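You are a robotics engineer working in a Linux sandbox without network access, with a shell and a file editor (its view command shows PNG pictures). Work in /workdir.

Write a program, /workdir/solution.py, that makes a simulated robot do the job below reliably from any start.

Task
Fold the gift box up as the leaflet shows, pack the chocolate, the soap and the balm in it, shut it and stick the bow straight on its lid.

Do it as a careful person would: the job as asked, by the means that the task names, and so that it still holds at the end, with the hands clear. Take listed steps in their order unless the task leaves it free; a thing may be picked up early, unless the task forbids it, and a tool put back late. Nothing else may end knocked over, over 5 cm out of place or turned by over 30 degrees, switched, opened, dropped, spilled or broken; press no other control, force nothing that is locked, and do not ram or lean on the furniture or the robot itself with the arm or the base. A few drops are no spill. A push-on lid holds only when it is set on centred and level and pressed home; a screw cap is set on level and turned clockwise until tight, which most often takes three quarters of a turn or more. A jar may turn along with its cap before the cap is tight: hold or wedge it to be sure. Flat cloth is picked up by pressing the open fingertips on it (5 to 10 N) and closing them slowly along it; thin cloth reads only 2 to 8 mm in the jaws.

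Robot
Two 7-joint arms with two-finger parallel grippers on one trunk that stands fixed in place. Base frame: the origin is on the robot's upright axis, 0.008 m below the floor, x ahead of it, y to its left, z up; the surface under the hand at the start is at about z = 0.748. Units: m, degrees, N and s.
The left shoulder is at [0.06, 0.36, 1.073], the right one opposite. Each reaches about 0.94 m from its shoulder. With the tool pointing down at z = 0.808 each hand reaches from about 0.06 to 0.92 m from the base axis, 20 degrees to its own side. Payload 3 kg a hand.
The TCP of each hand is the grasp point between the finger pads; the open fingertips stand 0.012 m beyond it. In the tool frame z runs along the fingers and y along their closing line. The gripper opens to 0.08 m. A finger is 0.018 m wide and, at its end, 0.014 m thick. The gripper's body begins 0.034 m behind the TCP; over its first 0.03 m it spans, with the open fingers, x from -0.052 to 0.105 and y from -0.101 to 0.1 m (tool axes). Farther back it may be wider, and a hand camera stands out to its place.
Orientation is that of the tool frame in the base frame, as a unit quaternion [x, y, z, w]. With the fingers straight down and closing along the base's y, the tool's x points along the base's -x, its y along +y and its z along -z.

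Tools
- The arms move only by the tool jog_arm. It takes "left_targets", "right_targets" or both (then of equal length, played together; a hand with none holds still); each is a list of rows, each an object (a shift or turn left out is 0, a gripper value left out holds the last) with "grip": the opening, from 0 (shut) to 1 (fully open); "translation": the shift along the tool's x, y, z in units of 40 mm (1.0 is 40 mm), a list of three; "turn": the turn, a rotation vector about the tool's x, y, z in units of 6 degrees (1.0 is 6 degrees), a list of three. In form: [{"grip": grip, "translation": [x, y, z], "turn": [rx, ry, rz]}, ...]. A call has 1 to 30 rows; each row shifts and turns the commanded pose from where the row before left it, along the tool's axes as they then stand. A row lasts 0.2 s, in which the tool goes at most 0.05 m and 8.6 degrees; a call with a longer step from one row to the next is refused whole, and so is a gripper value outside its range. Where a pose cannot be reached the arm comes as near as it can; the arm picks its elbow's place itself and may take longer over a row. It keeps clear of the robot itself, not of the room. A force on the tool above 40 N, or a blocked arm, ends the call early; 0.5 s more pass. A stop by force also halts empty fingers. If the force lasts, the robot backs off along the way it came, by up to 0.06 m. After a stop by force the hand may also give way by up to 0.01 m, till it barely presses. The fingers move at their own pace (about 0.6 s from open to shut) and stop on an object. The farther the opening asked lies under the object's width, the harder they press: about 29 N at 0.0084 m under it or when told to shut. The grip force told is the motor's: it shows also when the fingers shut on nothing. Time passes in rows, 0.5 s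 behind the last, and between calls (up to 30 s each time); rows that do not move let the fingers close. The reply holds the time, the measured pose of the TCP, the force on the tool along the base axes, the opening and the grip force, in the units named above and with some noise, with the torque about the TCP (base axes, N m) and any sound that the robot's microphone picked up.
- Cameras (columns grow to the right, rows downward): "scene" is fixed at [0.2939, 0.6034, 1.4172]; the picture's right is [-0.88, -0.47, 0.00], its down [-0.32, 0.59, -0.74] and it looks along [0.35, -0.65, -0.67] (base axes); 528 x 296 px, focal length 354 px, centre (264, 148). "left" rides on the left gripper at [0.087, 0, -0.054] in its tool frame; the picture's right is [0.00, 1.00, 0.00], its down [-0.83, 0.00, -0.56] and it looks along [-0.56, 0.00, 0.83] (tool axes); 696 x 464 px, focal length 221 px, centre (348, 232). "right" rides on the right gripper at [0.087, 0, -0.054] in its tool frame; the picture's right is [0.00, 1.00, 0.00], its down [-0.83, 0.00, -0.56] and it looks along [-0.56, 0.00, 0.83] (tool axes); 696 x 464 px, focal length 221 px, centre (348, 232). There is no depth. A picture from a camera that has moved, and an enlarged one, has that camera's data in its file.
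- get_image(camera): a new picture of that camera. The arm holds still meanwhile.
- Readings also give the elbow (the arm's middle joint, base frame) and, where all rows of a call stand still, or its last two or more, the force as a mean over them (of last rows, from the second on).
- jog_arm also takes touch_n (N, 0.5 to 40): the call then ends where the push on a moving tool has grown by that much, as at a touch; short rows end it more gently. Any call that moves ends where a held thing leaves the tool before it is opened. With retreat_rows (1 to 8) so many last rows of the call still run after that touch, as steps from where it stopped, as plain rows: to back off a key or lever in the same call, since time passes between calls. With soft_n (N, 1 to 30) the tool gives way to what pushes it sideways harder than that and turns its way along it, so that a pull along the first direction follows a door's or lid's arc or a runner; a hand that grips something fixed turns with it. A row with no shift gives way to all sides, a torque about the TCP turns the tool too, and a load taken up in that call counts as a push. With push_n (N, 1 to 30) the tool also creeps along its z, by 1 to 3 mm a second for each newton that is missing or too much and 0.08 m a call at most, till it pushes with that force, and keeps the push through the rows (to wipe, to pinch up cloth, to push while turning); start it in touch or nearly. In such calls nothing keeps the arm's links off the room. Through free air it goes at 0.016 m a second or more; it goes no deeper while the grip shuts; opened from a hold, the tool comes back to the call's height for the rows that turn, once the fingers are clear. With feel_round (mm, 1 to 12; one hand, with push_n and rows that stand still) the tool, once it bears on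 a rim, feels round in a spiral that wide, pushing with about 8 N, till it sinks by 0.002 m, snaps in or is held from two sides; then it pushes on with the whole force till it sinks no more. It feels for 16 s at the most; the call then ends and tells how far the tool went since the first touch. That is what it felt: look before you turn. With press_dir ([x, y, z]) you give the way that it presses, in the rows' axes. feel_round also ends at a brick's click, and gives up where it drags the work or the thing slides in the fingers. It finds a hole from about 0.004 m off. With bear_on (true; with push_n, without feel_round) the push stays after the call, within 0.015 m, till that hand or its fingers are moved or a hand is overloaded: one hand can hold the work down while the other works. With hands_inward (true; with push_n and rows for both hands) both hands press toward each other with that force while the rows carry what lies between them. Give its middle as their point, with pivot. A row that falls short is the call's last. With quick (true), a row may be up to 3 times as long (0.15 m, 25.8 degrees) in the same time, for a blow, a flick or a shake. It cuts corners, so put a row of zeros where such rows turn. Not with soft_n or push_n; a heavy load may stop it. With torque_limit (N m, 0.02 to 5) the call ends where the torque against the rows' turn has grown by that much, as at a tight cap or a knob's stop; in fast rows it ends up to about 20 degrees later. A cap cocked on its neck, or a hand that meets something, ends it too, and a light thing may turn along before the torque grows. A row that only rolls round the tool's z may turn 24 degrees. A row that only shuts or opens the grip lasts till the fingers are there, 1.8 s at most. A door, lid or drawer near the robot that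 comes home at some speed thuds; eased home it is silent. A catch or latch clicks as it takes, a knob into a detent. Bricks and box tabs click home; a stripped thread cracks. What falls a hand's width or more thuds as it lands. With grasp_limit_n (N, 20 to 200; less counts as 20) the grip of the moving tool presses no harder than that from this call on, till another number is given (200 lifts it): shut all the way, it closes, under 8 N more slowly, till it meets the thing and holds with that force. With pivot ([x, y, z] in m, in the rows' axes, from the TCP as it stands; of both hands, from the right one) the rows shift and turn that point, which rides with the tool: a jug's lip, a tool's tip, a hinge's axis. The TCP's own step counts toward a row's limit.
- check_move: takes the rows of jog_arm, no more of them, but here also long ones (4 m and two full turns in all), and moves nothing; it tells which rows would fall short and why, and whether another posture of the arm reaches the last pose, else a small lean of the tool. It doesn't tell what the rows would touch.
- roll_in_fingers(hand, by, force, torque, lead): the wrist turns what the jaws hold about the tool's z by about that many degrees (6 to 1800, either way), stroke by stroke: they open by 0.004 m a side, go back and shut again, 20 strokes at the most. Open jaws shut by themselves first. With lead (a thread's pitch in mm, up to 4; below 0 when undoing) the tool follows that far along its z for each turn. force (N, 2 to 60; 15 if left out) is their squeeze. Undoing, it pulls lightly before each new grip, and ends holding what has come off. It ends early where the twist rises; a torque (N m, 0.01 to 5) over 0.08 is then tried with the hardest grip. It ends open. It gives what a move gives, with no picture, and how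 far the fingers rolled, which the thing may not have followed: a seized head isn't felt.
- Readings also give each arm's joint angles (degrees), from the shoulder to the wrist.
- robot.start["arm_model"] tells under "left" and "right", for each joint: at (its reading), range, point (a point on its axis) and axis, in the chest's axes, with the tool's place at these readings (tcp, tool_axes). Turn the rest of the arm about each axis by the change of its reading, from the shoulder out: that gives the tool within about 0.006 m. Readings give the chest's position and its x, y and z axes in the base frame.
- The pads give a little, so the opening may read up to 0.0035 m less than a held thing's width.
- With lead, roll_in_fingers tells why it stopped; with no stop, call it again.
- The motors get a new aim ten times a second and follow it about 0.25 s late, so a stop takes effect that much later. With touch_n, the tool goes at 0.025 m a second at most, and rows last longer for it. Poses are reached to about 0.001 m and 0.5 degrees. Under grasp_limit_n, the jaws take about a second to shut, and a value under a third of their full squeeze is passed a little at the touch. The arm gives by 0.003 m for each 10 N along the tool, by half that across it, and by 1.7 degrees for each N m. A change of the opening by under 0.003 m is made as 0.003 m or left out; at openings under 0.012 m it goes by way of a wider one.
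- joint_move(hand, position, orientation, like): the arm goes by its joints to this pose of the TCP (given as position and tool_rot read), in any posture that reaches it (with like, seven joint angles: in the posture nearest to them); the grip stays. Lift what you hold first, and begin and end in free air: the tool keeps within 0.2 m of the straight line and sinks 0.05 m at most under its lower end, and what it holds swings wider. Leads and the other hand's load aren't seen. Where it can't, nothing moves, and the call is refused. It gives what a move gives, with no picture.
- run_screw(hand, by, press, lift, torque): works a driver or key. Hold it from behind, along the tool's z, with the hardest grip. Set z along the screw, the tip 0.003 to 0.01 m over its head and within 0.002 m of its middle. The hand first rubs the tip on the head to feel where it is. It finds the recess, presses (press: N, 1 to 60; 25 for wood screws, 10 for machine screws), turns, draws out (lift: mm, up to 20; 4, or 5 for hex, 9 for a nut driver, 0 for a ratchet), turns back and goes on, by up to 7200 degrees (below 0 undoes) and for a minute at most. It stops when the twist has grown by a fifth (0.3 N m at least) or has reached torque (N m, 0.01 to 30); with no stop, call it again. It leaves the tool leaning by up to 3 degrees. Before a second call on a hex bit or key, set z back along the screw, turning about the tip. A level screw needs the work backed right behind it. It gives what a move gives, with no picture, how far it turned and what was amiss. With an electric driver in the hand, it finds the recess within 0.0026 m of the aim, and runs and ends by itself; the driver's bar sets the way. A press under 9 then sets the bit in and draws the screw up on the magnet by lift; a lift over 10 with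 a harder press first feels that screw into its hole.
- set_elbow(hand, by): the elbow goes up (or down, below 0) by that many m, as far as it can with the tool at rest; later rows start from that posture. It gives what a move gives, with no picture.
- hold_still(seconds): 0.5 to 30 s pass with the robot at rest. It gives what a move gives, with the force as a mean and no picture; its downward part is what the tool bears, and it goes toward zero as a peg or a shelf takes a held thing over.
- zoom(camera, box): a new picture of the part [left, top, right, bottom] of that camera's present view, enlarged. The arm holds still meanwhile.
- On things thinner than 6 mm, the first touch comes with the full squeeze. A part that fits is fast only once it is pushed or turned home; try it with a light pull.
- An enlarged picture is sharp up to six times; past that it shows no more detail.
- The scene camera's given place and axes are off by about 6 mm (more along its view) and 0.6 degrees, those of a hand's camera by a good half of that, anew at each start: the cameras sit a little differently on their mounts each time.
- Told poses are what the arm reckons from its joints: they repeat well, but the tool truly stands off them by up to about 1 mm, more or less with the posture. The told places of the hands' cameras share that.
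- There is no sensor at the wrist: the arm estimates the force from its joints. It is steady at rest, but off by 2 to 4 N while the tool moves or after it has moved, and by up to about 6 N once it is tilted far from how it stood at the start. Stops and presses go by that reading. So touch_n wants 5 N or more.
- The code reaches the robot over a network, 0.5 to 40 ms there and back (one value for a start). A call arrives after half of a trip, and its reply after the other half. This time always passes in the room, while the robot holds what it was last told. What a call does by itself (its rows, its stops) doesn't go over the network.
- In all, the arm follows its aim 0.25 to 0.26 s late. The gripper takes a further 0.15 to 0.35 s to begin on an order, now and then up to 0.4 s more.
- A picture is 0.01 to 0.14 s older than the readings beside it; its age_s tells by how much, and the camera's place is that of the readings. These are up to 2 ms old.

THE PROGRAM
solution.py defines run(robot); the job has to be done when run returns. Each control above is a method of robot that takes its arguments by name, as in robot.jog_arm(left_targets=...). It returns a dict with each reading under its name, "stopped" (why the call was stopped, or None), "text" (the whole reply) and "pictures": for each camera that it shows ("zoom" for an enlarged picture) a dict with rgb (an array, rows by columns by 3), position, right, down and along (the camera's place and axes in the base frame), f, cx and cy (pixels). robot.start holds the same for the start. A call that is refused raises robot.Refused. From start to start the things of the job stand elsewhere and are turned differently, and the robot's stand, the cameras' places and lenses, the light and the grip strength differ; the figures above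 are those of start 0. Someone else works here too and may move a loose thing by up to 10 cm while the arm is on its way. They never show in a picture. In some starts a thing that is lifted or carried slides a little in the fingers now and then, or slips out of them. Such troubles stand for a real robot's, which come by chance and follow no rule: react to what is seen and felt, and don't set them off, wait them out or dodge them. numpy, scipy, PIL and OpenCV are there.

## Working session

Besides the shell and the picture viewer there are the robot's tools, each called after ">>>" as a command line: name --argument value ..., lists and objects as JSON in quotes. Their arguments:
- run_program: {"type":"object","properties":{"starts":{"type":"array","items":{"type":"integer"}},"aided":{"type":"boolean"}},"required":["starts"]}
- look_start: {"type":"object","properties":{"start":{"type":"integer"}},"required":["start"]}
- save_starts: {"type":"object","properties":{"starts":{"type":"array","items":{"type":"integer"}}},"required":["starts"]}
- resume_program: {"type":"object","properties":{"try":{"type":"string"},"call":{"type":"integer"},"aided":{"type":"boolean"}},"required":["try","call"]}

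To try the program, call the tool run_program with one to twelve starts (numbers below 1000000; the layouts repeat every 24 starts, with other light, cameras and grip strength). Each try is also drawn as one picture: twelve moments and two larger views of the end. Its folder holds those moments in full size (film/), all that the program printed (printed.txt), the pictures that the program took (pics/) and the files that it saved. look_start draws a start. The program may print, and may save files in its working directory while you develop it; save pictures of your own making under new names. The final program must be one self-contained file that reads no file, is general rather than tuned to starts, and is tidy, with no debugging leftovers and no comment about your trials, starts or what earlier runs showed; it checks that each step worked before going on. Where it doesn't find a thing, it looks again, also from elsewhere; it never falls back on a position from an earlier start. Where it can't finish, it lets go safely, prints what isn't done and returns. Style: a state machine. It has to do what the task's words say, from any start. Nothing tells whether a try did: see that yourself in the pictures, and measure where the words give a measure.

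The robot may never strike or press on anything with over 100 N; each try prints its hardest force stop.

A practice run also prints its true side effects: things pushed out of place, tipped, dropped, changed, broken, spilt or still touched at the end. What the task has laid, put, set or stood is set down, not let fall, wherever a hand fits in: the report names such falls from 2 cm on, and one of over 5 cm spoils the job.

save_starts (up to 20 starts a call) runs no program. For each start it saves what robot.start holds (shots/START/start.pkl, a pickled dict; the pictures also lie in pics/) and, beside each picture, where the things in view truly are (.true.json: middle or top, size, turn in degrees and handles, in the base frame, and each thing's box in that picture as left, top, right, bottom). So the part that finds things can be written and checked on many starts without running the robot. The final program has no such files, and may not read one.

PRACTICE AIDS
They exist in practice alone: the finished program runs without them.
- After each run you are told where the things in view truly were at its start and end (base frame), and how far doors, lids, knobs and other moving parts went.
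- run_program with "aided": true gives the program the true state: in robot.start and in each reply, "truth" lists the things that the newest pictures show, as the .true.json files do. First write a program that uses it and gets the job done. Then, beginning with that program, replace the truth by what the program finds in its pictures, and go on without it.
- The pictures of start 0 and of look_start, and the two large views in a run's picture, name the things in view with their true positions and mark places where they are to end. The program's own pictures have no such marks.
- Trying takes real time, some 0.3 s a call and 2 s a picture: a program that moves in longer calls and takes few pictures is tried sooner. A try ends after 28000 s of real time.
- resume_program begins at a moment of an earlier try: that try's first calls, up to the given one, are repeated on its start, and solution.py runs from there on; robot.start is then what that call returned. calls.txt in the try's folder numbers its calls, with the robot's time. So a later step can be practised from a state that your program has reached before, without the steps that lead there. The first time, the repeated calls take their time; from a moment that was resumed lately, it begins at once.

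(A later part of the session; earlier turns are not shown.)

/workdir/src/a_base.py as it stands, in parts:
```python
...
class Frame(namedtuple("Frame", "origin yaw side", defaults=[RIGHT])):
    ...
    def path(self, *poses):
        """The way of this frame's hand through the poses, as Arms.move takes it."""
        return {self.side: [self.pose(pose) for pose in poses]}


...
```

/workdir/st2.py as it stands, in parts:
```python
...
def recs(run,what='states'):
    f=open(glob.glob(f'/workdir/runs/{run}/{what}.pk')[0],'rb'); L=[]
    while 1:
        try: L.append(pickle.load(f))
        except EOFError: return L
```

>>> run_program --starts '[48,51,52,53,54,55,56,57]' --aided true

```text
start 48: the program ran to its end; ended at 542 s after 331 calls; force stops 1, the hardest at 40 N; side effects: none; picture: runs/063_start48/film.png
truly, at the start (base frame, m): gift box middle [0.557, 0.116, 0.748], turned -117.0 degrees; chocolate middle [0.628, -0.334, 0.763], turned -2.0 degrees; gift box inside top [0.56, 0.114, 0.749], turned -117.0 degrees; soap middle [0.541, -0.346, 0.764], turned -2.0 degrees; balm middle [0.544, -0.251, 0.764], turned -2.0 degrees; bow middle [0.619, -0.179, 0.767], turned -2.0 degrees; gift box left outer wall middle [0.609, 0.22, 0.748], turned to -0.0 degrees (shut 90.0, open 0.0); gift box left wall top middle [0.624, 0.248, 0.748], turned to 0.0 degrees (shut 90.0, open 0.0); gift box left back ear middle [0.681, 0.174, 0.748], turned to 0.0 degrees (shut 90.0, open 0.0); gift box left inner wall middle [0.638, 0.277, 0.748], turned to 0.0 degrees (shut 90.0, open 0.0); gift box left front ear middle [0.531, 0.251, 0.748], turned to -0.0 degrees (shut 90.0, open 0.0); gift box back wall middle [0.634, 0.077,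 0.748], turned to -0.0 degrees (shut 90.0, open 0.0); gift board middle [0.587, -0.263, 0.751], turned -2.0 degrees; gift box front wall middle [0.481, 0.155, 0.748], turned to 0.0 degrees (shut 90.0, open 0.0); gift box left lid wing middle [0.756, 0.127, 0.748], turned to 0.0 degrees (shut 90.0, open 0.0); gift box lid middle [0.709, 0.039, 0.748], turned to -0.0 degrees (shut 90.0, open 0.0)
truly, at the end (base frame, m): bow middle [0.559, 0.037, 0.818], turned -90.0 degrees; gift board middle [0.586, -0.263, 0.751], turned -1.0 degrees; gift box left wall top middle [0.562, 0.14, 0.808], turned to 91.3 degrees (shut 90.0, open 0.0); gift box right wall top middle [0.56, -0.027, 0.808], turned to 91.1 degrees (shut 90.0, open 0.0); gift box left outer wall middle [0.562, 0.143, 0.778], turned to 89.6 degrees (shut 90.0, open 0.0); gift box left lid wing middle [0.561, 0.135, 0.784], turned to 89.0 degrees (shut 90.0, open 0.0); gift box left inner wall middle [0.562, 0.138, 0.779], turned to 88.0 degrees (shut 90.0, open 0.0); gift box right outer wall middle [0.56, -0.029, 0.778], turned to 89.6 degrees (shut 90.0, open 0.0); gift box right lid wing middle [0.56, -0.022, 0.784], turned to 88.3 degrees (shut 90.0, open 0.0); gift box right inner wall middle [0.56, -0.025, 0.779], turned to 88.8 degrees (shut 90.0, open 0.0); gift box lid middle [0.561, 0.057, 0.806], turned to 91.5 degrees (shut 90.0, open 0.0); gift box front wall middle [0.504, 0.057, 0.778], turned to 89.4 degrees (shut 90.0, open 0.0); gift box tuck flap middle [0.507, 0.057, 0.777], turned to 88.1 degrees (shut 90.0, open 0.0); gift box back wall middle [0.616, 0.056, 0.778], turned to 90.7 degrees (shut 90.0, open 0.0)
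truly, parts that move: gift box left outer wall turns from 90 (shut) to 0 (open) degrees: -0 at the start, -1.8 to 90.4 on the way, 89.6 at the end; gift box left wall top turns from 90 (shut) to 0 (open) degrees: 0 at the start, 0 to 103.8 on the way, 91.3 at the end; gift box left back ear turns from 90 (shut) to 0 (open) degrees: 0 at the start, -1.1 to 143.5 on the way, 89.5 at the end; gift box left inner wall turns from 90 (shut) to 0 (open) degrees: 0 at the start, 0 to 100.4 on the way, 88 at the end; gift box left front ear turns from 90 (shut) to 0 (open) degrees: -0 at the start, -0 to 137.1 on the way, 89.5 at the end; gift box back wall turns from 90 (shut) to 0 (open) degrees: -0 at the start, -0.8 to 143.2 on the way, 90.7 at the end; gift box front wall turns from 90 (shut) to 0 (open) degrees: 0 at the start, -4.2 to 90.2 on the way, 89.4 at the end; gift box left lid wing turns from 90 (shut) to 0 (open) degrees: 0 at the start, -2.1 to 117.7 on the way, 89 at the end

start 51: the program ran to its end; ended at 536 s after 331 calls; force stops 0; side effects: none; picture: runs/063_start51/film.png
truly, at the start (base frame, m): gift box middle [0.592, 0.191, 0.737], turned -92.0 degrees; chocolate middle [0.597, -0.226, 0.752], turned -82.0 degrees; gift box inside top [0.596, 0.191, 0.738], turned -92.0 degrees; soap middle [0.57, -0.143, 0.753], turned -82.0 degrees; balm middle [0.664, -0.13, 0.752], turned -82.0 degrees; bow middle [0.748, -0.192, 0.755], turned -82.0 degrees; gift box front wall middle [0.506, 0.194, 0.737], turned to 0.0 degrees (shut 90.0, open 0.0); gift box right front ear middle [0.503, 0.086, 0.737], turned to -0.0 degrees (shut 90.0, open 0.0); gift box right outer wall middle [0.588, 0.075, 0.737], turned to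 -0.0 degrees (shut 90.0, open 0.0); gift box back wall middle [0.678, 0.188, 0.737], turned to -0.0 degrees (shut 90.0, open 0.0); gift box left front ear middle [0.511, 0.302, 0.737], turned to -0.0 degrees (shut 90.0, open 0.0); gift box left outer wall middle [0.596, 0.307, 0.737], turned to -0.0 degrees (shut 90.0, open 0.0); gift box right wall top middle [0.586, 0.043, 0.737], turned to 0.0 degrees (shut 90.0, open 0.0); gift board middle [0.66, -0.174, 0.74], turned -82.0 degrees; gift box left wall top middle [0.597, 0.339, 0.737], turned to 0.0 degrees (shut 90.0, open 0.0); gift box right back ear middle [0.672, 0.08, 0.737], turned to 0.0 degrees (shut 90.0, open 0.0)
truly, at the end (base frame, m): bow middle [0.563, 0.091, 0.807], turned -88.0 degrees; gift board middle [0.66, -0.174, 0.74], turned -82.0 degrees; gift box left wall top middle [0.559, 0.194, 0.797], turned to 93.2 degrees (shut 90.0, open 0.0); gift box right wall top middle [0.566, 0.027, 0.797], turned to 90.9 degrees (shut 90.0, open 0.0); gift box left outer wall middle [0.559, 0.196, 0.767], turned to 89.6 degrees (shut 90.0, open 0.0); gift box left lid wing middle [0.559, 0.189, 0.772], turned to 88.1 degrees (shut 90.0, open 0.0); gift box left inner wall middle [0.559, 0.192, 0.767], turned to 86.9 degrees (shut 90.0, open 0.0); gift box right outer wall middle [0.566, 0.024, 0.767], turned to 89.6 degrees (shut 90.0, open 0.0); gift box right lid wing middle [0.565, 0.032, 0.772], turned to 88.5 degrees (shut 90.0, open 0.0); gift box right inner wall middle [0.566, 0.029, 0.767], turned to 88.9 degrees (shut 90.0, open 0.0); gift box lid middle [0.563, 0.11, 0.795], turned to 91.5 degrees (shut 90.0, open 0.0); gift box front wall middle [0.506, 0.108, 0.767], turned to 89.4 degrees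 (shut 90.0, open 0.0); gift box tuck flap middle [0.508, 0.108, 0.766], turned to 88.1 degrees (shut 90.0, open 0.0); gift box back wall middle [0.618, 0.113, 0.767], turned to 90.7 degrees (shut 90.0, open 0.0)
truly, parts that move: gift box front wall turns from 90 (shut) to 0 (open) degrees: 0 at the start, -4 to 90.6 on the way, 89.4 at the end; gift box right front ear turns from 90 (shut) to 0 (open) degrees: -0 at the start, -0 to 137.6 on the way, 89.5 at the end; gift box right outer wall turns from 90 (shut) to 0 (open) degrees: -0 at the start, -1.9 to 90.4 on the way, 89.6 at the end; gift box back wall turns from 90 (shut) to 0 (open) degrees: -0 at the start, -0.7 to 140.8 on the way, 90.7 at the end; gift box left front ear turns from 90 (shut) to 0 (open) degrees: -0 at the start, -0 to 137.8 on the way, 89.5 at the end; gift box left outer wall turns from 90 (shut) to 0 (open) degrees: -0 at the start, -1 to 90.4 on the way, 89.6 at the end; gift box right wall top turns from 90 (shut) to 0 (open) degrees: 0 at the start, 0 to 98.2 on the way, 90.9 at the end; gift box left wall top turns from 90 (shut) to 0 (open) degrees: 0 at the start, 0 to 103.7 on the way, 93.2 at the end

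start 52: the program ran to its end; ended at 635 s after 398 calls; force stops 1, the hardest at 40 N; side effects: none; picture: runs/063_start52/film.png
truly, at the start (base frame, m): gift box middle [0.582, 0.233, 0.746], turned -92.0 degrees; chocolate middle [0.572, -0.167, 0.761], turned -105.0 degrees; gift box inside top [0.586, 0.233, 0.747], turned -92.0 degrees; soap middle [0.579, -0.08, 0.762], turned -105.0 degrees; balm middle [0.671, -0.104, 0.761], turned -105.0 degrees; bow middle [0.725, -0.194, 0.764], turned -105.0 degrees; gift board middle [0.651, -0.143, 0.749], turned -105.0 degrees; gift box back wall middle [0.668, 0.23, 0.746], turned to -0.0 degrees (shut 90.0, open 0.0); gift box left back ear middle [0.671, 0.338, 0.746], turned to 0.0 degrees (shut 90.0, open 0.0); gift box right back ear middle [0.663, 0.122, 0.746], turned to 0.0 degrees (shut 90.0, open 0.0); gift box left outer wall middle [0.587, 0.349, 0.746], turned to -0.0 degrees (shut 90.0, open 0.0); gift box right outer wall middle [0.578, 0.117, 0.746], turned to -0.0 degrees (shut 90.0, open 0.0); gift box front wall middle [0.497, 0.237, 0.746], turned to 0.0 degrees (shut 90.0, open 0.0); gift box lid middle [0.753, 0.227, 0.746], turned to -0.0 degrees (shut 90.0, open 0.0); gift box left wall top middle [0.588, 0.381, 0.746], turned to 0.0 degrees (shut 90.0, open 0.0); gift box right wall top middle [0.577, 0.085, 0.746], turned to 0.0 degrees (shut 90.0, open 0.0)
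truly, at the end (base frame, m): bow middle [0.561, 0.143, 0.816], turned -84.0 degrees; gift board middle [0.651, -0.143, 0.749], turned -105.0 degrees; gift box left wall top middle [0.551, 0.245, 0.806], turned to 88.3 degrees (shut 90.0, open 0.0); gift box right wall top middle [0.569, 0.078, 0.806], turned to 90.5 degrees (shut 90.0, open 0.0); gift box left outer wall middle [0.55, 0.247, 0.776], turned to 89.6 degrees (shut 90.0, open 0.0); gift box left lid wing middle [0.551, 0.239, 0.781], turned to 88.3 degrees (shut 90.0, open 0.0); gift box left inner wall middle [0.551, 0.242, 0.777], turned to 91.7 degrees (shut 90.0, open 0.0); gift box right outer wall middle [0.569, 0.076, 0.776], turned to 89.6 degrees (shut 90.0, open 0.0); gift box right lid wing middle [0.568, 0.084, 0.781], turned to 88.5 degrees (shut 90.0, open 0.0); gift box right inner wall middle [0.569, 0.081, 0.776], turned to 89.3 degrees (shut 90.0, open 0.0); gift box lid middle [0.56, 0.162, 0.804], turned to 91.4 degrees (shut 90.0, open 0.0); gift box front wall middle [0.504, 0.155, 0.776], turned to 89.4 degrees (shut 90.0, open 0.0); gift box tuck flap middle [0.506, 0.156, 0.775], turned to 88.1 degrees (shut 90.0, open 0.0); gift box back wall middle [0.615, 0.168, 0.776], turned to 90.7 degrees (shut 90.0, open 0.0)
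truly, parts that move: gift box back wall turns from 90 (shut) to 0 (open) degrees: -0 at the start, -0.7 to 142.2 on the way, 90.7 at the end; gift box left back ear turns from 90 (shut) to 0 (open) degrees: 0 at the start, -1.1 to 144 on the way, 89.5 at the end; gift box right back ear turns from 90 (shut) to 0 (open) degrees: 0 at the start, -5.7 to 143.6 on the way, 89.5 at the end; gift box left outer wall turns from 90 (shut) to 0 (open) degrees: -0 at the start, -1.7 to 90.4 on the way, 89.6 at the end; gift box right outer wall turns from 90 (shut) to 0 (open) degrees: -0 at the start, -2.1 to 90.4 on the way, 89.6 at the end; gift box front wall turns from 90 (shut) to 0 (open) degrees: 0 at the start, -4.2 to 90.3 on the way, 89.4 at the end; gift box lid turns from 90 (shut) to 0 (open) degrees: -0 at the start, -52.9 to 91.5 on the way, 91.4 at the end; gift box left wall top turns from 90 (shut) to 0 (open) degrees: 0 at the start, 0 to 103.9 on the way, 88.3 at the end
lock_side: stopped in row 1 (left hand): the force on the tool passed its limit at 40 N
shut_lid: the lid is not shut

start 53: the program ran to its end; ended at 675 s after 442 calls; force stops 0; side effects: none; picture: runs/063_start53/film.png
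truly, at the start (base frame, m): gift box middle [0.632, 0.195, 0.737], turned -72.0 degrees; chocolate middle [0.581, -0.19, 0.752], turned -80.0 degrees; gift box inside top [0.636, 0.196, 0.738], turned -72.0 degrees; soap middle [0.551, -0.108, 0.753], turned -80.0 degrees; balm middle [0.645, -0.092, 0.752], turned -80.0 degrees; bow middle [0.731, -0.152, 0.755], turned -80.0 degrees; gift box left outer wall middle [0.596, 0.305, 0.737], turned to -0.0 degrees (shut 90.0, open 0.0); gift box left wall top middle [0.586, 0.336, 0.737], turned to 0.0 degrees (shut 90.0, open 0.0); gift box left front ear middle [0.518, 0.271, 0.737], turned to -0.0 degrees (shut 90.0, open 0.0); gift box left inner wall middle [0.576, 0.366, 0.737], turned to 0.0 degrees (shut 90.0, open 0.0); gift box left back ear middle [0.679, 0.324, 0.737], turned to 0.0 degrees (shut 90.0, open 0.0); gift box front wall middle [0.551, 0.168, 0.737], turned to 0.0 degrees (shut 90.0, open 0.0); gift box back wall middle [0.714, 0.222, 0.737], turned to -0.0 degrees (shut 90.0, open 0.0); gift box left lid wing middle [0.765, 0.344, 0.737], turned to 0.0 degrees (shut 90.0, open 0.0); gift box lid middle [0.794, 0.248, 0.737], turned to -0.0 degrees (shut 90.0, open 0.0); gift box right front ear middle [0.585, 0.066, 0.737], turned to -0.0 degrees (shut 90.0, open 0.0)
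truly, at the end (base frame, m): bow middle [0.556, 0.146, 0.807], turned -80.0 degrees; gift board middle [0.642, -0.137, 0.74], turned -81.0 degrees; gift box left wall top middle [0.549, 0.245, 0.797], turned to 90.9 degrees (shut 90.0, open 0.0); gift box right wall top middle [0.562, 0.078, 0.797], turned to 90.3 degrees (shut 90.0, open 0.0); gift box left outer wall middle [0.549, 0.247, 0.767], turned to 89.6 degrees (shut 90.0, open 0.0); gift box left lid wing middle [0.549, 0.239, 0.772], turned to 88.1 degrees (shut 90.0, open 0.0); gift box left inner wall middle [0.549, 0.242, 0.767], turned to 89.3 degrees (shut 90.0, open 0.0); gift box right outer wall middle [0.562, 0.076, 0.767], turned to 89.6 degrees (shut 90.0, open 0.0); gift box right lid wing middle [0.561, 0.083, 0.772], turned to 88.1 degrees (shut 90.0, open 0.0); gift box right inner wall middle [0.562, 0.08, 0.767], turned to 89.9 degrees (shut 90.0, open 0.0); gift box lid middle [0.556, 0.161, 0.795], turned to 91.4 degrees (shut 90.0, open 0.0); gift box front wall middle [0.5, 0.157, 0.766], turned to 89.4 degrees (shut 90.0, open 0.0); gift box tuck flap middle [0.502, 0.157, 0.766], turned to 88.2 degrees (shut 90.0, open 0.0); gift box back wall middle [0.611, 0.166, 0.767], turned to 90.8 degrees (shut 90.0, open 0.0)
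truly, parts that move: gift box left outer wall turns from 90 (shut) to 0 (open) degrees: -0 at the start, -1.2 to 90.4 on the way, 89.6 at the end; gift box left wall top turns from 90 (shut) to 0 (open) degrees: 0 at the start, 0 to 103.9 on the way, 90.9 at the end; gift box left front ear turns from 90 (shut) to 0 (open) degrees: -0 at the start, -0 to 137.4 on the way, 89.5 at the end; gift box left inner wall turns from 90 (shut) to 0 (open) degrees: 0 at the start, 0 to 107 on the way, 89.3 at the end; gift box left back ear turns from 90 (shut) to 0 (open) degrees: 0 at the start, -1.1 to 143.6 on the way, 89.5 at the end; gift box front wall turns from 90 (shut) to 0 (open) degrees: 0 at the start, -4 to 90.3 on the way, 89.4 at the end; gift box back wall turns from 90 (shut) to 0 (open) degrees: -0 at the start, -0.7 to 141.5 on the way, 90.8 at the end; gift box left lid wing turns from 90 (shut) to 0 (open) degrees: 0 at the start, -4.3 to 108.4 on the way, 88.1 at the end
press_bow: the bow does not stick
press_bow: the bow does not stick

start 54: the program ran to its end; ended at 727 s after 486 calls; force stops 1, the hardest at 40 N; side effects: none; picture: runs/063_start54/film.png
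truly, at the start (base frame, m): gift box middle [0.598, 0.089, 0.737], turned -93.0 degrees; chocolate middle [0.616, -0.305, 0.752], turned -97.0 degrees; gift box inside top [0.602, 0.088, 0.738], turned -93.0 degrees; soap middle [0.611, -0.218, 0.753], turned -97.0 degrees; balm middle [0.705, -0.229, 0.752], turned -97.0 degrees; bow middle [0.772, -0.31, 0.755], turned -97.0 degrees; gift box front wall middle [0.512, 0.092, 0.737], turned to 0.0 degrees (shut 90.0, open 0.0); gift box right front ear middle [0.509, -0.016, 0.737], turned to -0.0 degrees (shut 90.0, open 0.0); gift box left front ear middle [0.518, 0.2, 0.737], turned to -0.0 degrees (shut 90.0, open 0.0); gift box right outer wall middle [0.593, -0.027, 0.737], turned to -0.0 degrees (shut 90.0, open 0.0); gift box right wall top middle [0.591, -0.06, 0.737], turned to 0.0 degrees (shut 90.0, open 0.0); gift box left outer wall middle [0.603, 0.204, 0.737], turned to -0.0 degrees (shut 90.0, open 0.0); gift box right inner wall middle [0.59, -0.091, 0.737], turned to 0.0 degrees (shut 90.0, open 0.0); gift box back wall middle [0.684, 0.085, 0.737], turned to -0.0 degrees (shut 90.0, open 0.0); gift box left wall top middle [0.604, 0.237, 0.737], turned to 0.0 degrees (shut 90.0, open 0.0); gift box right back ear middle [0.677, -0.023, 0.737], turned to 0.0 degrees (shut 90.0, open 0.0)
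truly, at the end (base frame, m): bow middle [0.564, 0.033, 0.807], turned -87.0 degrees; gift box right wall top middle [0.566, -0.041, 0.797], turned to 89.6 degrees (shut 90.0, open 0.0); gift box left wall top middle [0.558, 0.127, 0.797], turned to 92.4 degrees (shut 90.0, open 0.0); gift board middle [0.69, -0.271, 0.74], turned -97.0 degrees; gift box right outer wall middle [0.566, -0.043, 0.767], turned to 89.6 degrees (shut 90.0, open 0.0); gift box left outer wall middle [0.558, 0.129, 0.767], turned to 89.6 degrees (shut 90.0, open 0.0); gift box right lid wing middle [0.565, -0.035, 0.772], turned to 88.4 degrees (shut 90.0, open 0.0); gift box left lid wing middle [0.558, 0.121, 0.772], turned to 88.2 degrees (shut 90.0, open 0.0); gift box right inner wall middle [0.566, -0.038, 0.768], turned to 90.2 degrees (shut 90.0, open 0.0); gift box left inner wall middle [0.558, 0.124, 0.767], turned to 87.7 degrees (shut 90.0, open 0.0); gift box lid middle [0.562, 0.043, 0.795], turned to 91.5 degrees (shut 90.0, open 0.0); gift box front wall middle [0.506, 0.04, 0.767], turned to 89.4 degrees (shut 90.0, open 0.0); gift box back wall middle [0.618, 0.046, 0.767], turned to 90.7 degrees (shut 90.0, open 0.0)
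truly, parts that move: gift box front wall turns from 90 (shut) to 0 (open) degrees: 0 at the start, -4.1 to 90 on the way, 89.4 at the end; gift box right front ear turns from 90 (shut) to 0 (open) degrees: -0 at the start, -0 to 138 on the way, 89.5 at the end; gift box left front ear turns from 90 (shut) to 0 (open) degrees: -0 at the start, -0 to 137.7 on the way, 89.5 at the end; gift box right outer wall turns from 90 (shut) to 0 (open) degrees: -0 at the start, -2.2 to 90.4 on the way, 89.6 at the end; gift box right wall top turns from 90 (shut) to 0 (open) degrees: 0 at the start, 0 to 101.7 on the way, 89.6 at the end; gift box left outer wall turns from 90 (shut) to 0 (open) degrees: -0 at the start, -1.6 to 90.4 on the way, 89.6 at the end; gift box right inner wall turns from 90 (shut) to 0 (open) degrees: 0 at the start, 0 to 107.8 on the way, 90.2 at the end; gift box back wall turns from 90 (shut) to 0 (open) degrees: -0 at the start, -1 to 142.4 on the way, 90.7 at the end
lock_side: stopped in row 1 (right hand): the force on the tool passed its limit at 40 N
press_bow: the bow does not stick
press_bow: the bow does not stick
press_bow: the bow does not stick
press_bow: the bow does not stick
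Not done: stick the bow on

start 55: the program ran to its end; ended at 484 s after 332 calls; force stops 1, the hardest at 40 N; side effects: none; picture: runs/063_start55/film.png
truly, at the start (base frame, m): gift box middle [0.611, 0.29, 0.734], turned -119.0 degrees; chocolate middle [0.579, -0.146, 0.749], turned -94.0 degrees; gift box inside top [0.615, 0.288, 0.735], turned -119.0 degrees; soap middle [0.57, -0.059, 0.75], turned -94.0 degrees; balm middle [0.665, -0.065, 0.75], turned -94.0 degrees; bow middle [0.735, -0.143, 0.753], turned -94.0 degrees; gift box right front ear middle [0.485, 0.237, 0.734], turned to -0.0 degrees (shut 90.0, open 0.0); gift box front wall middle [0.537, 0.332, 0.734], turned to 0.0 degrees (shut 90.0, open 0.0); gift board middle [0.652, -0.107, 0.737], turned -94.0 degrees; gift box right outer wall middle [0.554, 0.189, 0.734], turned to -0.0 degrees (shut 90.0, open 0.0); gift box right wall top middle [0.538, 0.161, 0.734], turned to 0.0 degrees (shut 90.0, open 0.0); gift box right inner wall middle [0.523, 0.133, 0.734], turned to 0.0 degrees (shut 90.0, open 0.0); gift box left front ear middle [0.591, 0.425, 0.734], turned to -0.0 degrees (shut 90.0, open 0.0); gift box right back ear middle [0.631, 0.154, 0.734], turned to 0.0 degrees (shut 90.0, open 0.0); gift box back wall middle [0.686, 0.247, 0.734], turned to -0.0 degrees (shut 90.0, open 0.0); gift box left outer wall middle [0.668, 0.391, 0.734], turned to -0.0 degrees (shut 90.0, open 0.0)
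truly, at the end (base frame, m): gift box middle [0.57, 0.143, 0.734], turned -85.0 degrees; chocolate middle [0.572, 0.184, 0.743], turned -88.0 degrees; gift box inside top [0.574, 0.143, 0.735], turned -85.0 degrees; soap middle [0.553, 0.116, 0.744], turned -87.0 degrees; balm middle [0.568, -0.005, 0.747], turned -127.0 degrees; bow middle [0.735, -0.143, 0.753], turned -94.0 degrees; gift box right lid wing middle [0.662, 0.051, 0.844], turned to 1.4 degrees (shut 90.0, open 0.0); gift board middle [0.652, -0.107, 0.737], turned -94.0 degrees; gift box right wall top middle [0.578, 0.059, 0.795], turned to 87.6 degrees (shut 90.0, open 0.0); gift box right outer wall middle [0.578, 0.057, 0.765], turned to 89.6 degrees (shut 90.0, open 0.0); gift box right inner wall middle [0.578, 0.062, 0.765], turned to 92.5 degrees (shut 90.0, open 0.0); gift box left lid wing middle [0.644, 0.25, 0.844], turned to -1.3 degrees (shut 90.0, open 0.0); gift box tuck flap middle [0.664, 0.151, 0.914], turned to 59.3 degrees (shut 90.0, open 0.0); gift box left wall top middle [0.562, 0.226, 0.794], turned to 93.8 degrees (shut 90.0, open 0.0); gift box lid middle [0.652, 0.15, 0.843], turned to -27.2 degrees (shut 90.0, open 0.0); gift box left outer wall middle [0.562, 0.228, 0.765], turned to 89.6 degrees (shut 90.0, open 0.0)
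truly, parts that move: gift box right front ear turns from 90 (shut) to 0 (open) degrees: -0 at the start, -0 to 137.5 on the way, 89.5 at the end; gift box front wall turns from 90 (shut) to 0 (open) degrees: 0 at the start, -4.2 to 90.3 on the way, 89.9 at the end; gift box right outer wall turns from 90 (shut) to 0 (open) degrees: -0 at the start, -2.2 to 90.4 on the way, 89.6 at the end; gift box right wall top turns from 90 (shut) to 0 (open) degrees: 0 at the start, 0 to 98.4 on the way, 87.6 at the end; gift box right inner wall turns from 90 (shut) to 0 (open) degrees: 0 at the start, 0 to 108.2 on the way, 92.5 at the end; gift box left front ear turns from 90 (shut) to 0 (open) degrees: -0 at the start, -0 to 137.3 on the way, 89.5 at the end; gift box right back ear turns from 90 (shut) to 0 (open) degrees: 0 at the start, -5.3 to 142.7 on the way, 89.5 at the end; gift box back wall turns from 90 (shut) to 0 (open) degrees: -0 at the start, -0.8 to 141.9 on the way, 89.3 at the end
pack_gift: stopped in row 1 (right hand): the force on the tool passed its limit at 40 N
pick_gift: the balm is not in the hand
pack_gift: the balm is not in the hand
Not done: pack the balm, shut the lid, stick the bow on

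start 56: the program ran to its end; ended at 422 s after 303 calls; force stops 0; side effects: none; picture: runs/063_start56/film.png
truly, at the start (base frame, m): gift box middle [0.64, 0.224, 0.732], turned -76.0 degrees; chocolate middle [0.596, -0.179, 0.747], turned -113.0 degrees; gift box inside top [0.644, 0.225, 0.733], turned -76.0 degrees; soap middle [0.616, -0.094, 0.748], turned -113.0 degrees; balm middle [0.704, -0.131, 0.748], turned -113.0 degrees; bow middle [0.744, -0.228, 0.751], turned -113.0 degrees; gift board middle [0.678, -0.167, 0.735], turned -113.0 degrees; gift box left outer wall middle [0.613, 0.336, 0.732], turned to -0.0 degrees (shut 90.0, open 0.0); gift box left wall top middle [0.605, 0.368, 0.732], turned to 0.0 degrees (shut 90.0, open 0.0); gift box left front ear middle [0.532, 0.309, 0.732], turned to -0.0 degrees (shut 90.0, open 0.0); gift box front wall middle [0.557, 0.203, 0.732], turned to 0.0 degrees (shut 90.0, open 0.0); gift box left back ear middle [0.696, 0.349, 0.732], turned to 0.0 degrees (shut 90.0, open 0.0); gift box left inner wall middle [0.597, 0.399, 0.732], turned to 0.0 degrees (shut 90.0, open 0.0); gift box back wall middle [0.724, 0.244, 0.732], turned to -0.0 degrees (shut 90.0, open 0.0); gift box right outer wall middle [0.668, 0.111, 0.732], turned to -0.0 degrees (shut 90.0, open 0.0); gift box left lid wing middle [0.784, 0.362, 0.732], turned to 0.0 degrees (shut 90.0, open 0.0)
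truly, at the end (base frame, m): gift box middle [0.576, 0.122, 0.732], turned -86.0 degrees; chocolate middle [0.577, 0.156, 0.741], turned -86.0 degrees; gift box inside top [0.58, 0.122, 0.733], turned -86.0 degrees; soap middle [0.557, 0.101, 0.742], turned -86.0 degrees; balm middle [0.704, -0.131, 0.748], turned -113.0 degrees; bow middle [0.744, -0.228, 0.751], turned -113.0 degrees; gift box right lid wing middle [0.666, 0.028, 0.842], turned to 1.4 degrees (shut 90.0, open 0.0); gift board middle [0.678, -0.167, 0.735], turned -113.0 degrees; gift box left lid wing middle [0.652, 0.228, 0.841], turned to -1.4 degrees (shut 90.0, open 0.0); gift box right wall top middle [0.582, 0.038, 0.792], turned to 92.8 degrees (shut 90.0, open 0.0); gift box left wall top middle [0.569, 0.205, 0.792], turned to 93.3 degrees (shut 90.0, open 0.0); gift box right outer wall middle [0.582, 0.036, 0.762], turned to 89.6 degrees (shut 90.0, open 0.0); gift box right front ear middle [0.551, 0.036, 0.761], turned to 89.5 degrees (shut 90.0, open 0.0); gift box left outer wall middle [0.569, 0.208, 0.762], turned to 89.6 degrees (shut 90.0, open 0.0); gift box right inner wall middle [0.582, 0.041, 0.763], turned to 87.3 degrees (shut 90.0, open 0.0); gift box left inner wall middle [0.569, 0.203, 0.763], turned to 87.0 degrees (shut 90.0, open 0.0)
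truly, parts that move: gift box left outer wall turns from 90 (shut) to 0 (open) degrees: -0 at the start, -1.4 to 90.4 on the way, 89.6 at the end; gift box left wall top turns from 90 (shut) to 0 (open) degrees: 0 at the start, 0 to 103.8 on the way, 93.3 at the end; gift box left front ear turns from 90 (shut) to 0 (open) degrees: -0 at the start, -0 to 136 on the way, 89.5 at the end; gift box front wall turns from 90 (shut) to 0 (open) degrees: 0 at the start, -4.1 to 90.2 on the way, 90 at the end; gift box left back ear turns from 90 (shut) to 0 (open) degrees: 0 at the start, -1.1 to 139.6 on the way, 89.5 at the end; gift box left inner wall turns from 90 (shut) to 0 (open) degrees: 0 at the start, 0 to 102.5 on the way, 87 at the end; gift box back wall turns from 90 (shut) to 0 (open) degrees: -0 at the start, -0.8 to 141.9 on the way, 90 at the end; gift box right outer wall turns from 90 (shut) to 0 (open) degrees: -0 at the start, -1.6 to 90.4 on the way, 89.6 at the end
Not done: pack the balm, shut the lid, stick the bow on

start 57: the program ran to its end; ended at 314 s after 193 calls; force stops 2, the hardest at 49 N; side effects: none; picture: runs/063_start57/film.png
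truly, at the start (base frame, m): gift box middle [0.591, 0.204, 0.744], turned -109.0 degrees; chocolate middle [0.548, -0.192, 0.759], turned -92.0 degrees; gift box inside top [0.594, 0.203, 0.745], turned -109.0 degrees; soap middle [0.536, -0.105, 0.76], turned -92.0 degrees; balm middle [0.631, -0.109, 0.759], turned -92.0 degrees; bow middle [0.703, -0.185, 0.762], turned -92.0 degrees; gift box front wall middle [0.51, 0.232, 0.744], turned to 0.0 degrees (shut 90.0, open 0.0); gift box left front ear middle [0.545, 0.334, 0.744], turned to -0.0 degrees (shut 90.0, open 0.0); gift box left outer wall middle [0.628, 0.314, 0.744], turned to -0.0 degrees (shut 90.0, open 0.0); gift board middle [0.619, -0.152, 0.747], turned -92.0 degrees; gift box left wall top middle [0.638, 0.345, 0.744], turned to 0.0 degrees (shut 90.0, open 0.0); gift box left inner wall middle [0.648, 0.375, 0.744], turned to 0.0 degrees (shut 90.0, open 0.0); gift box back wall middle [0.672, 0.177, 0.744], turned to -0.0 degrees (shut 90.0, open 0.0); gift box left back ear middle [0.705, 0.28, 0.744], turned to 0.0 degrees (shut 90.0, open 0.0); gift box right front ear middle [0.476, 0.129, 0.744], turned to -0.0 degrees (shut 90.0, open 0.0); gift box right outer wall middle [0.554, 0.094, 0.744], turned to -0.0 degrees (shut 90.0, open 0.0)
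truly, at the end (base frame, m): gift box middle [0.703, 0.15, 0.744], turned -64.0 degrees; chocolate middle [0.548, -0.192, 0.759], turned -92.0 degrees; gift box inside top [0.707, 0.152, 0.745], turned -64.0 degrees; soap middle [0.536, -0.105, 0.76], turned -92.0 degrees; balm middle [0.631, -0.109, 0.759], turned -92.0 degrees; bow middle [0.703, -0.185, 0.762], turned -92.0 degrees; gift box left inner wall middle [0.634, 0.291, 0.805], turned to 0.7 degrees (shut 90.0, open 0.0); gift box left lid wing middle [0.693, 0.256, 0.857], turned to -0.4 degrees (shut 90.0, open 0.0); gift board middle [0.619, -0.152, 0.747], turned -92.0 degrees; gift box left wall top middle [0.645, 0.27, 0.784], turned to 0.7 degrees (shut 90.0, open 0.0); gift box right lid wing middle [0.781, 0.076, 0.857], turned to 1.3 degrees (shut 90.0, open 0.0); gift box left front ear middle [0.638, 0.212, 0.772], turned to 87.3 degrees (shut 90.0, open 0.0); gift box left outer wall middle [0.655, 0.247, 0.763], turned to 40.3 degrees (shut 90.0, open 0.0); gift box tuck flap middle [0.714, 0.155, 0.933], turned to 0.1 degrees (shut 90.0, open 0.0); gift box right wall top middle [0.74, 0.075, 0.804], turned to 87.4 degrees (shut 90.0, open 0.0); gift box left back ear middle [0.694, 0.24, 0.772], turned to 87.0 degrees (shut 90.0, open 0.0)
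truly, parts that move: gift box front wall turns from 90 (shut) to 0 (open) degrees: 0 at the start, -3.8 to 91.1 on the way, 90.6 at the end; gift box left front ear turns from 90 (shut) to 0 (open) degrees: -0 at the start, -0 to 138.1 on the way, 87.3 at the end; gift box left outer wall turns from 90 (shut) to 0 (open) degrees: -0 at the start, -0.7 to 89.8 on the way, 40.3 at the end; gift box left wall top turns from 90 (shut) to 0 (open) degrees: 0 at the start, 0 to 9.8 on the way, 0.7 at the end; gift box left inner wall turns from 90 (shut) to 0 (open) degrees: 0 at the start, -0.5 to 9.1 on the way, 0.7 at the end; gift box back wall turns from 90 (shut) to 0 (open) degrees: -0 at the start, -0.9 to 139.8 on the way, 90.3 at the end; gift box left back ear turns from 90 (shut) to 0 (open) degrees: 0 at the start, -1.3 to 142.6 on the way, 87 at the end; gift box right front ear turns from 90 (shut) to 0 (open) degrees: -0 at the start, -0 to 137.2 on the way, 89.5 at the end
lock_side: stopped in row 8 (right hand): the force on the tool passed its limit at 49 N
hold_front: the right hand does not hold the card
hold_front: the right hand does not hold the card
hold_front: stopped in row 3 (right hand): the force on the tool passed its limit at 48 N
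hold_front: the right hand does not hold the card
Not done: fold the box, pack the chocolate, pack the soap, pack the balm, shut the lid, stick the bow on
```

```bash
cd /workdir && for s in 53 54; do echo == $s; sed -n '/^begin_bow/,$p' runs/063_start$s/log.txt | cut -c1-130 | head -75; done
```

```text
== 53
begin_bow 529.0
inspect_lid 534.8
  fit#41 0.96 d[-1,-1 y-0] err[0,-1,0 y-0]
  see#41 bow 0.21
seek_gift 536.8
  see#42 bow 0.94 err[0,-2 y0]
pick_gift 539.9
  see#43 bow 0.89 err[0,-1 y0]
  see#44 bow 0.78 err[1,-2 y0]
  bow 548.8  | 0,1,0 y0 R[318,149,25]F[0,-1,2]w46.1
lay_bow 549.7
  touch 554.8  | 0,1,0 y0 R[20,0,77]F[-1,-1,1]w46.1
    bow 19,2,70 y0 t2
inspect_lid 556.6
  fit#45 0.95 d[1,0 y-0] err[0,-1,0 y-1]
  see#45 bow 0.70 err[0,-2 y0]
press_bow 557.6
  press 567.4  | 0,1,0 y-0 R[20,1,94]F[3,-7,19]w0.0
    bow 19,1,70 y2 t2
  fit#46 0.95 d[8,0 y-0] err[0,-1,0 y0]
  see#46 bow 0.73 err[0,-1 y0]
SETBACK the bow does not stick
  last 579.7  | 0,1,0 y-0 L[287,-41,230]F[1,1,0]w79.7 R[11,9,190]F[-1,-3,-1]w79.7
let_go 579.7
begin_bow 585.9
inspect_lid 588.2
  fit#48 0.96 d[0,0 y-0] err[0,-1,0 y0]
  see#48 bow 0.74 err[0,-1 y0]
pick_gift 590.1
  see#49 bow 0.77 err[0,-1 y0]
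  see#50 bow 0.64 err[1,1 y0]
  bow 597.9  | 0,1,0 y-0 R[11,2,77]F[1,-2,1]w46.1
lay_bow 598.9
  touch 601.9  | 0,1,0 y-0 R[20,0,77]F[2,-1,2]w46.1
    bow 20,0,70 y2 t2
inspect_lid 603.8
  fit#51 0.93 d[0,0 y0] err[0,-1,0 y0]
  see#51 bow 0.74 err[0,-2 y0]
press_bow 604.7
  press 614.4  | -1,1,0 y-0 R[19,0,94]F[7,-5,20]w0.0
    bow 19,-1,70 y4 t2
  fit#52 0.95 d[8,1 y-0] err[0,-1,0 y0]
  see#52 bow 0.74 err[0,-2 y0]
SETBACK the bow does not stick
  last 626.2  | 0,1,0 y-0 L[289,-41,230]F[1,1,0]w79.7 R[11,9,191]F[0,-1,2]w79.9
let_go 626.2
begin_bow 632.2
inspect_lid 634.6
  fit#54 0.95 d[0,0 y0] err[0,-1,0 y0]
  see#54 bow 0.70 err[0,-2 y0]
pick_gift 636.6
  see#55 bow 0.77 err[0,-2 y0]
  see#56 bow 0.64 err[-2,-1 y0]
  bow 644.1  | 0,1,0 y-0 R[10,-3,78]F[1,-3,-1]w45.9
lay_bow 645.1
  touch 648.0  | 0,1,0 y-0 R[20,0,78]F[1,-2,1]w45.9
    bow 19,1,70 y4 t2
inspect_lid 649.7
  fit#57 0.94 d[0,0 y0] err[0,-1,0 y0]
  see#57 bow 0.75 err[0,-2 y0]
press_bow 651.2
  press 660.9  | 0,1,0 y-0 R[19,0,94]F[4,-4,20]w0.0
    bow 19,0,70 y6 t2
  fit#58 0.94 d[4,0 y0] err[0,-1,0 y0]
  see#58 bow 0.72 err[0,-1 y0]
END 675.0
    chocolate -23,12,9 y-0 t0
    soap 22,-21,10 y-0 t0
    balm 26,30,9 y10 t0
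    bow 15,0,70 y6 t2
== 54
begin_bow 528.0
inspect_lid 534.0
  fit#33 0.91 d[-1,0 y-0] err[-2,0,0 y-0]
  see#33 bow 0.27
seek_gift 536.0
  see#34 bow 0.94 err[-1,-2 y0]
pick_gift 538.5
  see#35 bow 0.90 err[-1,-1 y0]
  see#36 bow 0.82 err[0,-3 y0]
  bow 545.9  | 2,0,0 y0 R[357,190,24]F[-2,-1,-1]w46.0
lay_bow 547.0
  touch 552.3  | 2,0,0 y0 R[20,0,77]F[-2,1,0]w46.0
    bow 20,2,70 y0 t2
inspect_lid 554.2
  fit#37 0.94 d[1,0 y-0] err[-1,0,0 y-0]
  see#37 bow 0.68 err[0,-2 y0]
press_bow 555.6
  press 565.5  | 1,1,0 y0 R[20,0,94]F[7,-6,26]w0.0
    bow 20,2,70 y-1 t2
  fit#38 0.91 d[7,0 y0] err[-1,-1,0 y-0]
  see#38 bow 0.66 err[-1,-2 y0]
SETBACK the bow does not stick
  last 578.0  | 1,1,0 y0 L[286,-41,230]F[0,0,3]w79.6 R[12,9,190]F[-1,1,1]w80.1
let_go 578.0
begin_bow 584.2
inspect_lid 586.5
  fit#40 0.94 d[-1,0 y-0] err[-2,-1,0 y-0]
  see#40 bow 0.63 err[-2,-2 y0]
pick_gift 588.4
  see#41 bow 0.77 err[-2,-2 y0]
  see#42 bow 0.67 err[-3,-3 y0]
  bow 596.2  | 2,1,0 y0 R[10,-1,78]F[-2,-1,0]w46.2
lay_bow 597.3
  touch 600.3  | 2,1,0 y0 R[20,-1,78]F[0,1,-1]w46.2
    bow 20,2,70 y-1 t2
inspect_lid 602.0
  fit#43 0.92 d[0,0 y-0] err[-1,-1,0 y-0]
  see#43 bow 0.70 err[-1,-2 y0]
press_bow 603.1
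  press 612.9  | 1,1,0 y0 R[20,1,94]F[5,-7,24]w0.0
    bow 19,1,70 y-1 t2
  fit#44 0.92 d[8,0 y-0] err[-1,0,0 y-0]
  see#44 bow 0.68 err[-1,-2 y0]
SETBACK the bow does not stick
  last 625.4  | 1,0,0 y0 L[288,-41,230]F[0,-1,3]w79.6 R[11,10,190]F[-2,-1,0]w80.1
let_go 625.4
begin_bow 632.2
inspect_lid 634.4
  fit#46 0.91 d[0,0 y0] err[-2,0,0 y-0]
  see#46 bow 0.63 err[-1,-2 y0]
pick_gift 636.4
  see#47 bow 0.80 err[-2,-2 y0]
  see#48 bow 0.67 err[-2,-4 y0]
  bow 644.1  | 2,0,0 y0 R[10,-2,78]F[-2,1,1]w46.0
lay_bow 645.0
  touch 648.0  | 2,0,0 y0 R[20,0,78]F[-2,0,1]w46.0
    bow 20,3,70 y-2 t2
inspect_lid 650.0
  fit#49 0.92 d[0,0 y-0] err[-1,0,0 y-0]
  see#49 bow 0.68 err[-1,-3 y0]
press_bow 651.0
  press 660.8  | 1,1,0 y0 R[20,0,94]F[4,-5,26]w0.0
    bow 20,3,70 y-1 t2
  fit#50 0.93 d[9,0 y-0] err[-1,-1,0 y-0]
  see#50 bow 0.65 err[-2,-2 y0]
SETBACK the bow does not stick
  last 673.2  | 1,1,0 y0 L[289,-41,230]F[0,0,3]w79.6 R[10,10,190]F[-1,0,1]w80.1
let_go 673.2
begin_bow 679.2
inspect_lid 681.5
  fit#52 0.93 d[0,0 y0] err[0,-1,0 y-0]
  see#52 bow 0.70 err[-1,-1 y0]
pick_gift 683.5
  see#53 bow 0.79 err[-2,-1 y0]
  see#54 bow 0.72 err[-2,-2 y0]
```

```bash
cd /workdir; for s in 48 51; do echo == $s; sed -n '/^lay_bow/,$p' runs/063_start$s/log.txt | cut -c1-130 | head -30; done
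```

```text
6:leaflet: 2 front+back up, 3 ears in, 4 sides up, 5 roll over, 6 wings+tuck folded, 7 shut (all inside), 8 bow ~20mm right of the lid's middle
7-hand: Franka; body z<-37, x+-20 (31 at back), y+-102; block x -52..-30,z-85..-48; camera x 75..108,z -85..-50,y+-14; finger outer y=14 at tip,25 at z=-25
8-24 layouts saved in shots/; box x .56-.65,y .07-.29,yaw -119..-62; table edge x .44-.50; board 1-15cm right of the blank; leaflet 5-20cm behind
9-tools: mk.sh lib.py t.py -> solution.py ; ut.py (load, rect, truth) ; mont.py out cols w files
--
--
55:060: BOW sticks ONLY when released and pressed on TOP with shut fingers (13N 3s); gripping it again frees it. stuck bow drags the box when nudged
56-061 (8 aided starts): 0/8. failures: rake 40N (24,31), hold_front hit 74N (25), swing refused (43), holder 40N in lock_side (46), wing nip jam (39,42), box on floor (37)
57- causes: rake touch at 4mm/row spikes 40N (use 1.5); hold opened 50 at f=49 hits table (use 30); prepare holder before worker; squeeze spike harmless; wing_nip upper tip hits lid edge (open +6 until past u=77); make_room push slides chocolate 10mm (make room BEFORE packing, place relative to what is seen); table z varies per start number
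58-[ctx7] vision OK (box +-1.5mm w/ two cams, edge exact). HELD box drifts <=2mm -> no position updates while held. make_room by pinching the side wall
--
60:062: 49 did all (bow stuck only on 2nd press). LEFT WALL at y>=745 (layouts 0,6,19; ~board y+1010): left elbow touched at y=664 -> keep <=640. back-ear nip rear tip hit wall edge (keep jaws wide). ears cannot be measured by silhouette
== 48
lay_bow 510.2
  touch 515.1  | -3,1,0 y-0 R[19,0,77]F[-1,1,0]w46.2
    bow 18,-1,70 y-0 t2
inspect_lid 516.7
  fit#35 0.89 d[0,0 y-0] err[3,-1,0 y0]
  see#35 bow 0.69 err[1,-1 y0]
press_bow 518.2
  press 527.9  | -3,1,0 y-0 R[20,0,94]F[7,-4,23]w0.0
    bow 18,-2,70 y-0 t2
  fit#36 0.89 d[1,-1 y-1] err[3,-1,0 y1]
  see#36 bow 0.71 err[1,-1 y0]
END 542.1
    chocolate -31,4,9 y-3 t0
    soap 24,-21,10 y0 t0
    balm 28,29,10 y89 t0
    bow 17,-1,70 y0 t2
== 51
lay_bow 504.8
  touch 510.1  | 0,1,0 y0 R[20,-1,76]F[0,1,1]w46.0
    bow 20,0,70 y0 t2
inspect_lid 511.9
  fit#35 0.96 d[0,-1 y-0] err[0,-2,0 y-0]
  see#35 bow 0.74 err[-1,-3 y0]
press_bow 512.9
  press 522.5  | 0,2,0 y0 R[21,1,94]F[7,-4,21]w0.0
    bow 20,1,70 y-1 t2
  fit#36 0.96 d[1,1 y-0] err[0,-2,0 y0]
  see#36 bow 0.71 err[0,-3 y0]
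END 536.4 li=87 lt=93
    chocolate -35,7,9 y1 t0
    soap 24,-17,10 y1 t0
    balm 26,32,9 y-32 t0
    bow 19,1,70 y-0 t2
```

```bash
cd /workdir && cat st2.py | head -30; cat > tmp/bow1.py <<'E'
import sys; sys.path.insert(0,'/workdir')
import st2,numpy as np
for run in sys.argv[1:]:
    L=st2.recs(run,'looks'); S=st2.recs(run,'states')
    print('==',run)
    prev=None
    for l in L:
        if l['state'] in('inspect_lid','press_bow') and l['what']=='box':
            T=l['truth']; b=np.array(T['gift box lid']['centre'])*1000; w=np.array(T['bow']['centre'])*1000
            if l['state']=='press_bow': print(l['state'],'box moved',np.round(b-prev[0],1),'bow moved',np.round(w-prev[1],1), round(T['bow']['yaw']-prev[2],1))
            prev=b,w,T['bow']['yaw']
print(T['bow'])
E
python3 tmp/bow1.py 062_start49 063_start48 063_start51 063_start52 063_start53 063_start54
```

```text
import pickle,glob
def recs(run,what='states'):
    f=open(glob.glob(f'/workdir/runs/{run}/{what}.pk')[0],'rb'); L=[]
    while 1:
        try: L.append(pickle.load(f))
        except EOFError: return L
== 062_start49
press_bow box moved [0. 2. 0.] bow moved [-1. 11.  0.] 1.0
press_bow box moved [ 0. 10.  0.] bow moved [-1.  9.  0.] -1.0
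== 063_start48
press_bow box moved [-1.  9.  0.] bow moved [-1. 10.  0.] 0.0
== 063_start51
press_bow box moved [0. 9. 0.] bow moved [ 0. 10.  0.] -1.0
== 063_start52
press_bow box moved [-1.  9.  0.] bow moved [-1.  9.  0.] 0.0
== 063_start53
press_bow box moved [0. 2. 0.] bow moved [-1. 10.  0.] 1.0
press_bow box moved [1. 2. 0.] bow moved [-1. 11.  0.] 2.0
press_bow box moved [-1.  6.  0.] bow moved [-2. 10.  0.] 2.0
== 063_start54
press_bow box moved [0. 3. 0.] bow moved [0. 9. 0.] -1.0
press_bow box moved [0. 2. 0.] bow moved [-1. 10.  0.] 0.0
press_bow box moved [0. 1. 0.] bow moved [-1.  9.  0.] 1.0
press_bow box moved [0. 1. 0.] bow moved [-1. 10.  0.] 1.0
{'name': 'bow', 'centre': [0.564, 0.033, 0.807], 'size': [0.047, 0.047, 0.022], 'yaw': -87.0, 'tilt': 2, 'foot_top_z': [0.795, 0.819]}
```

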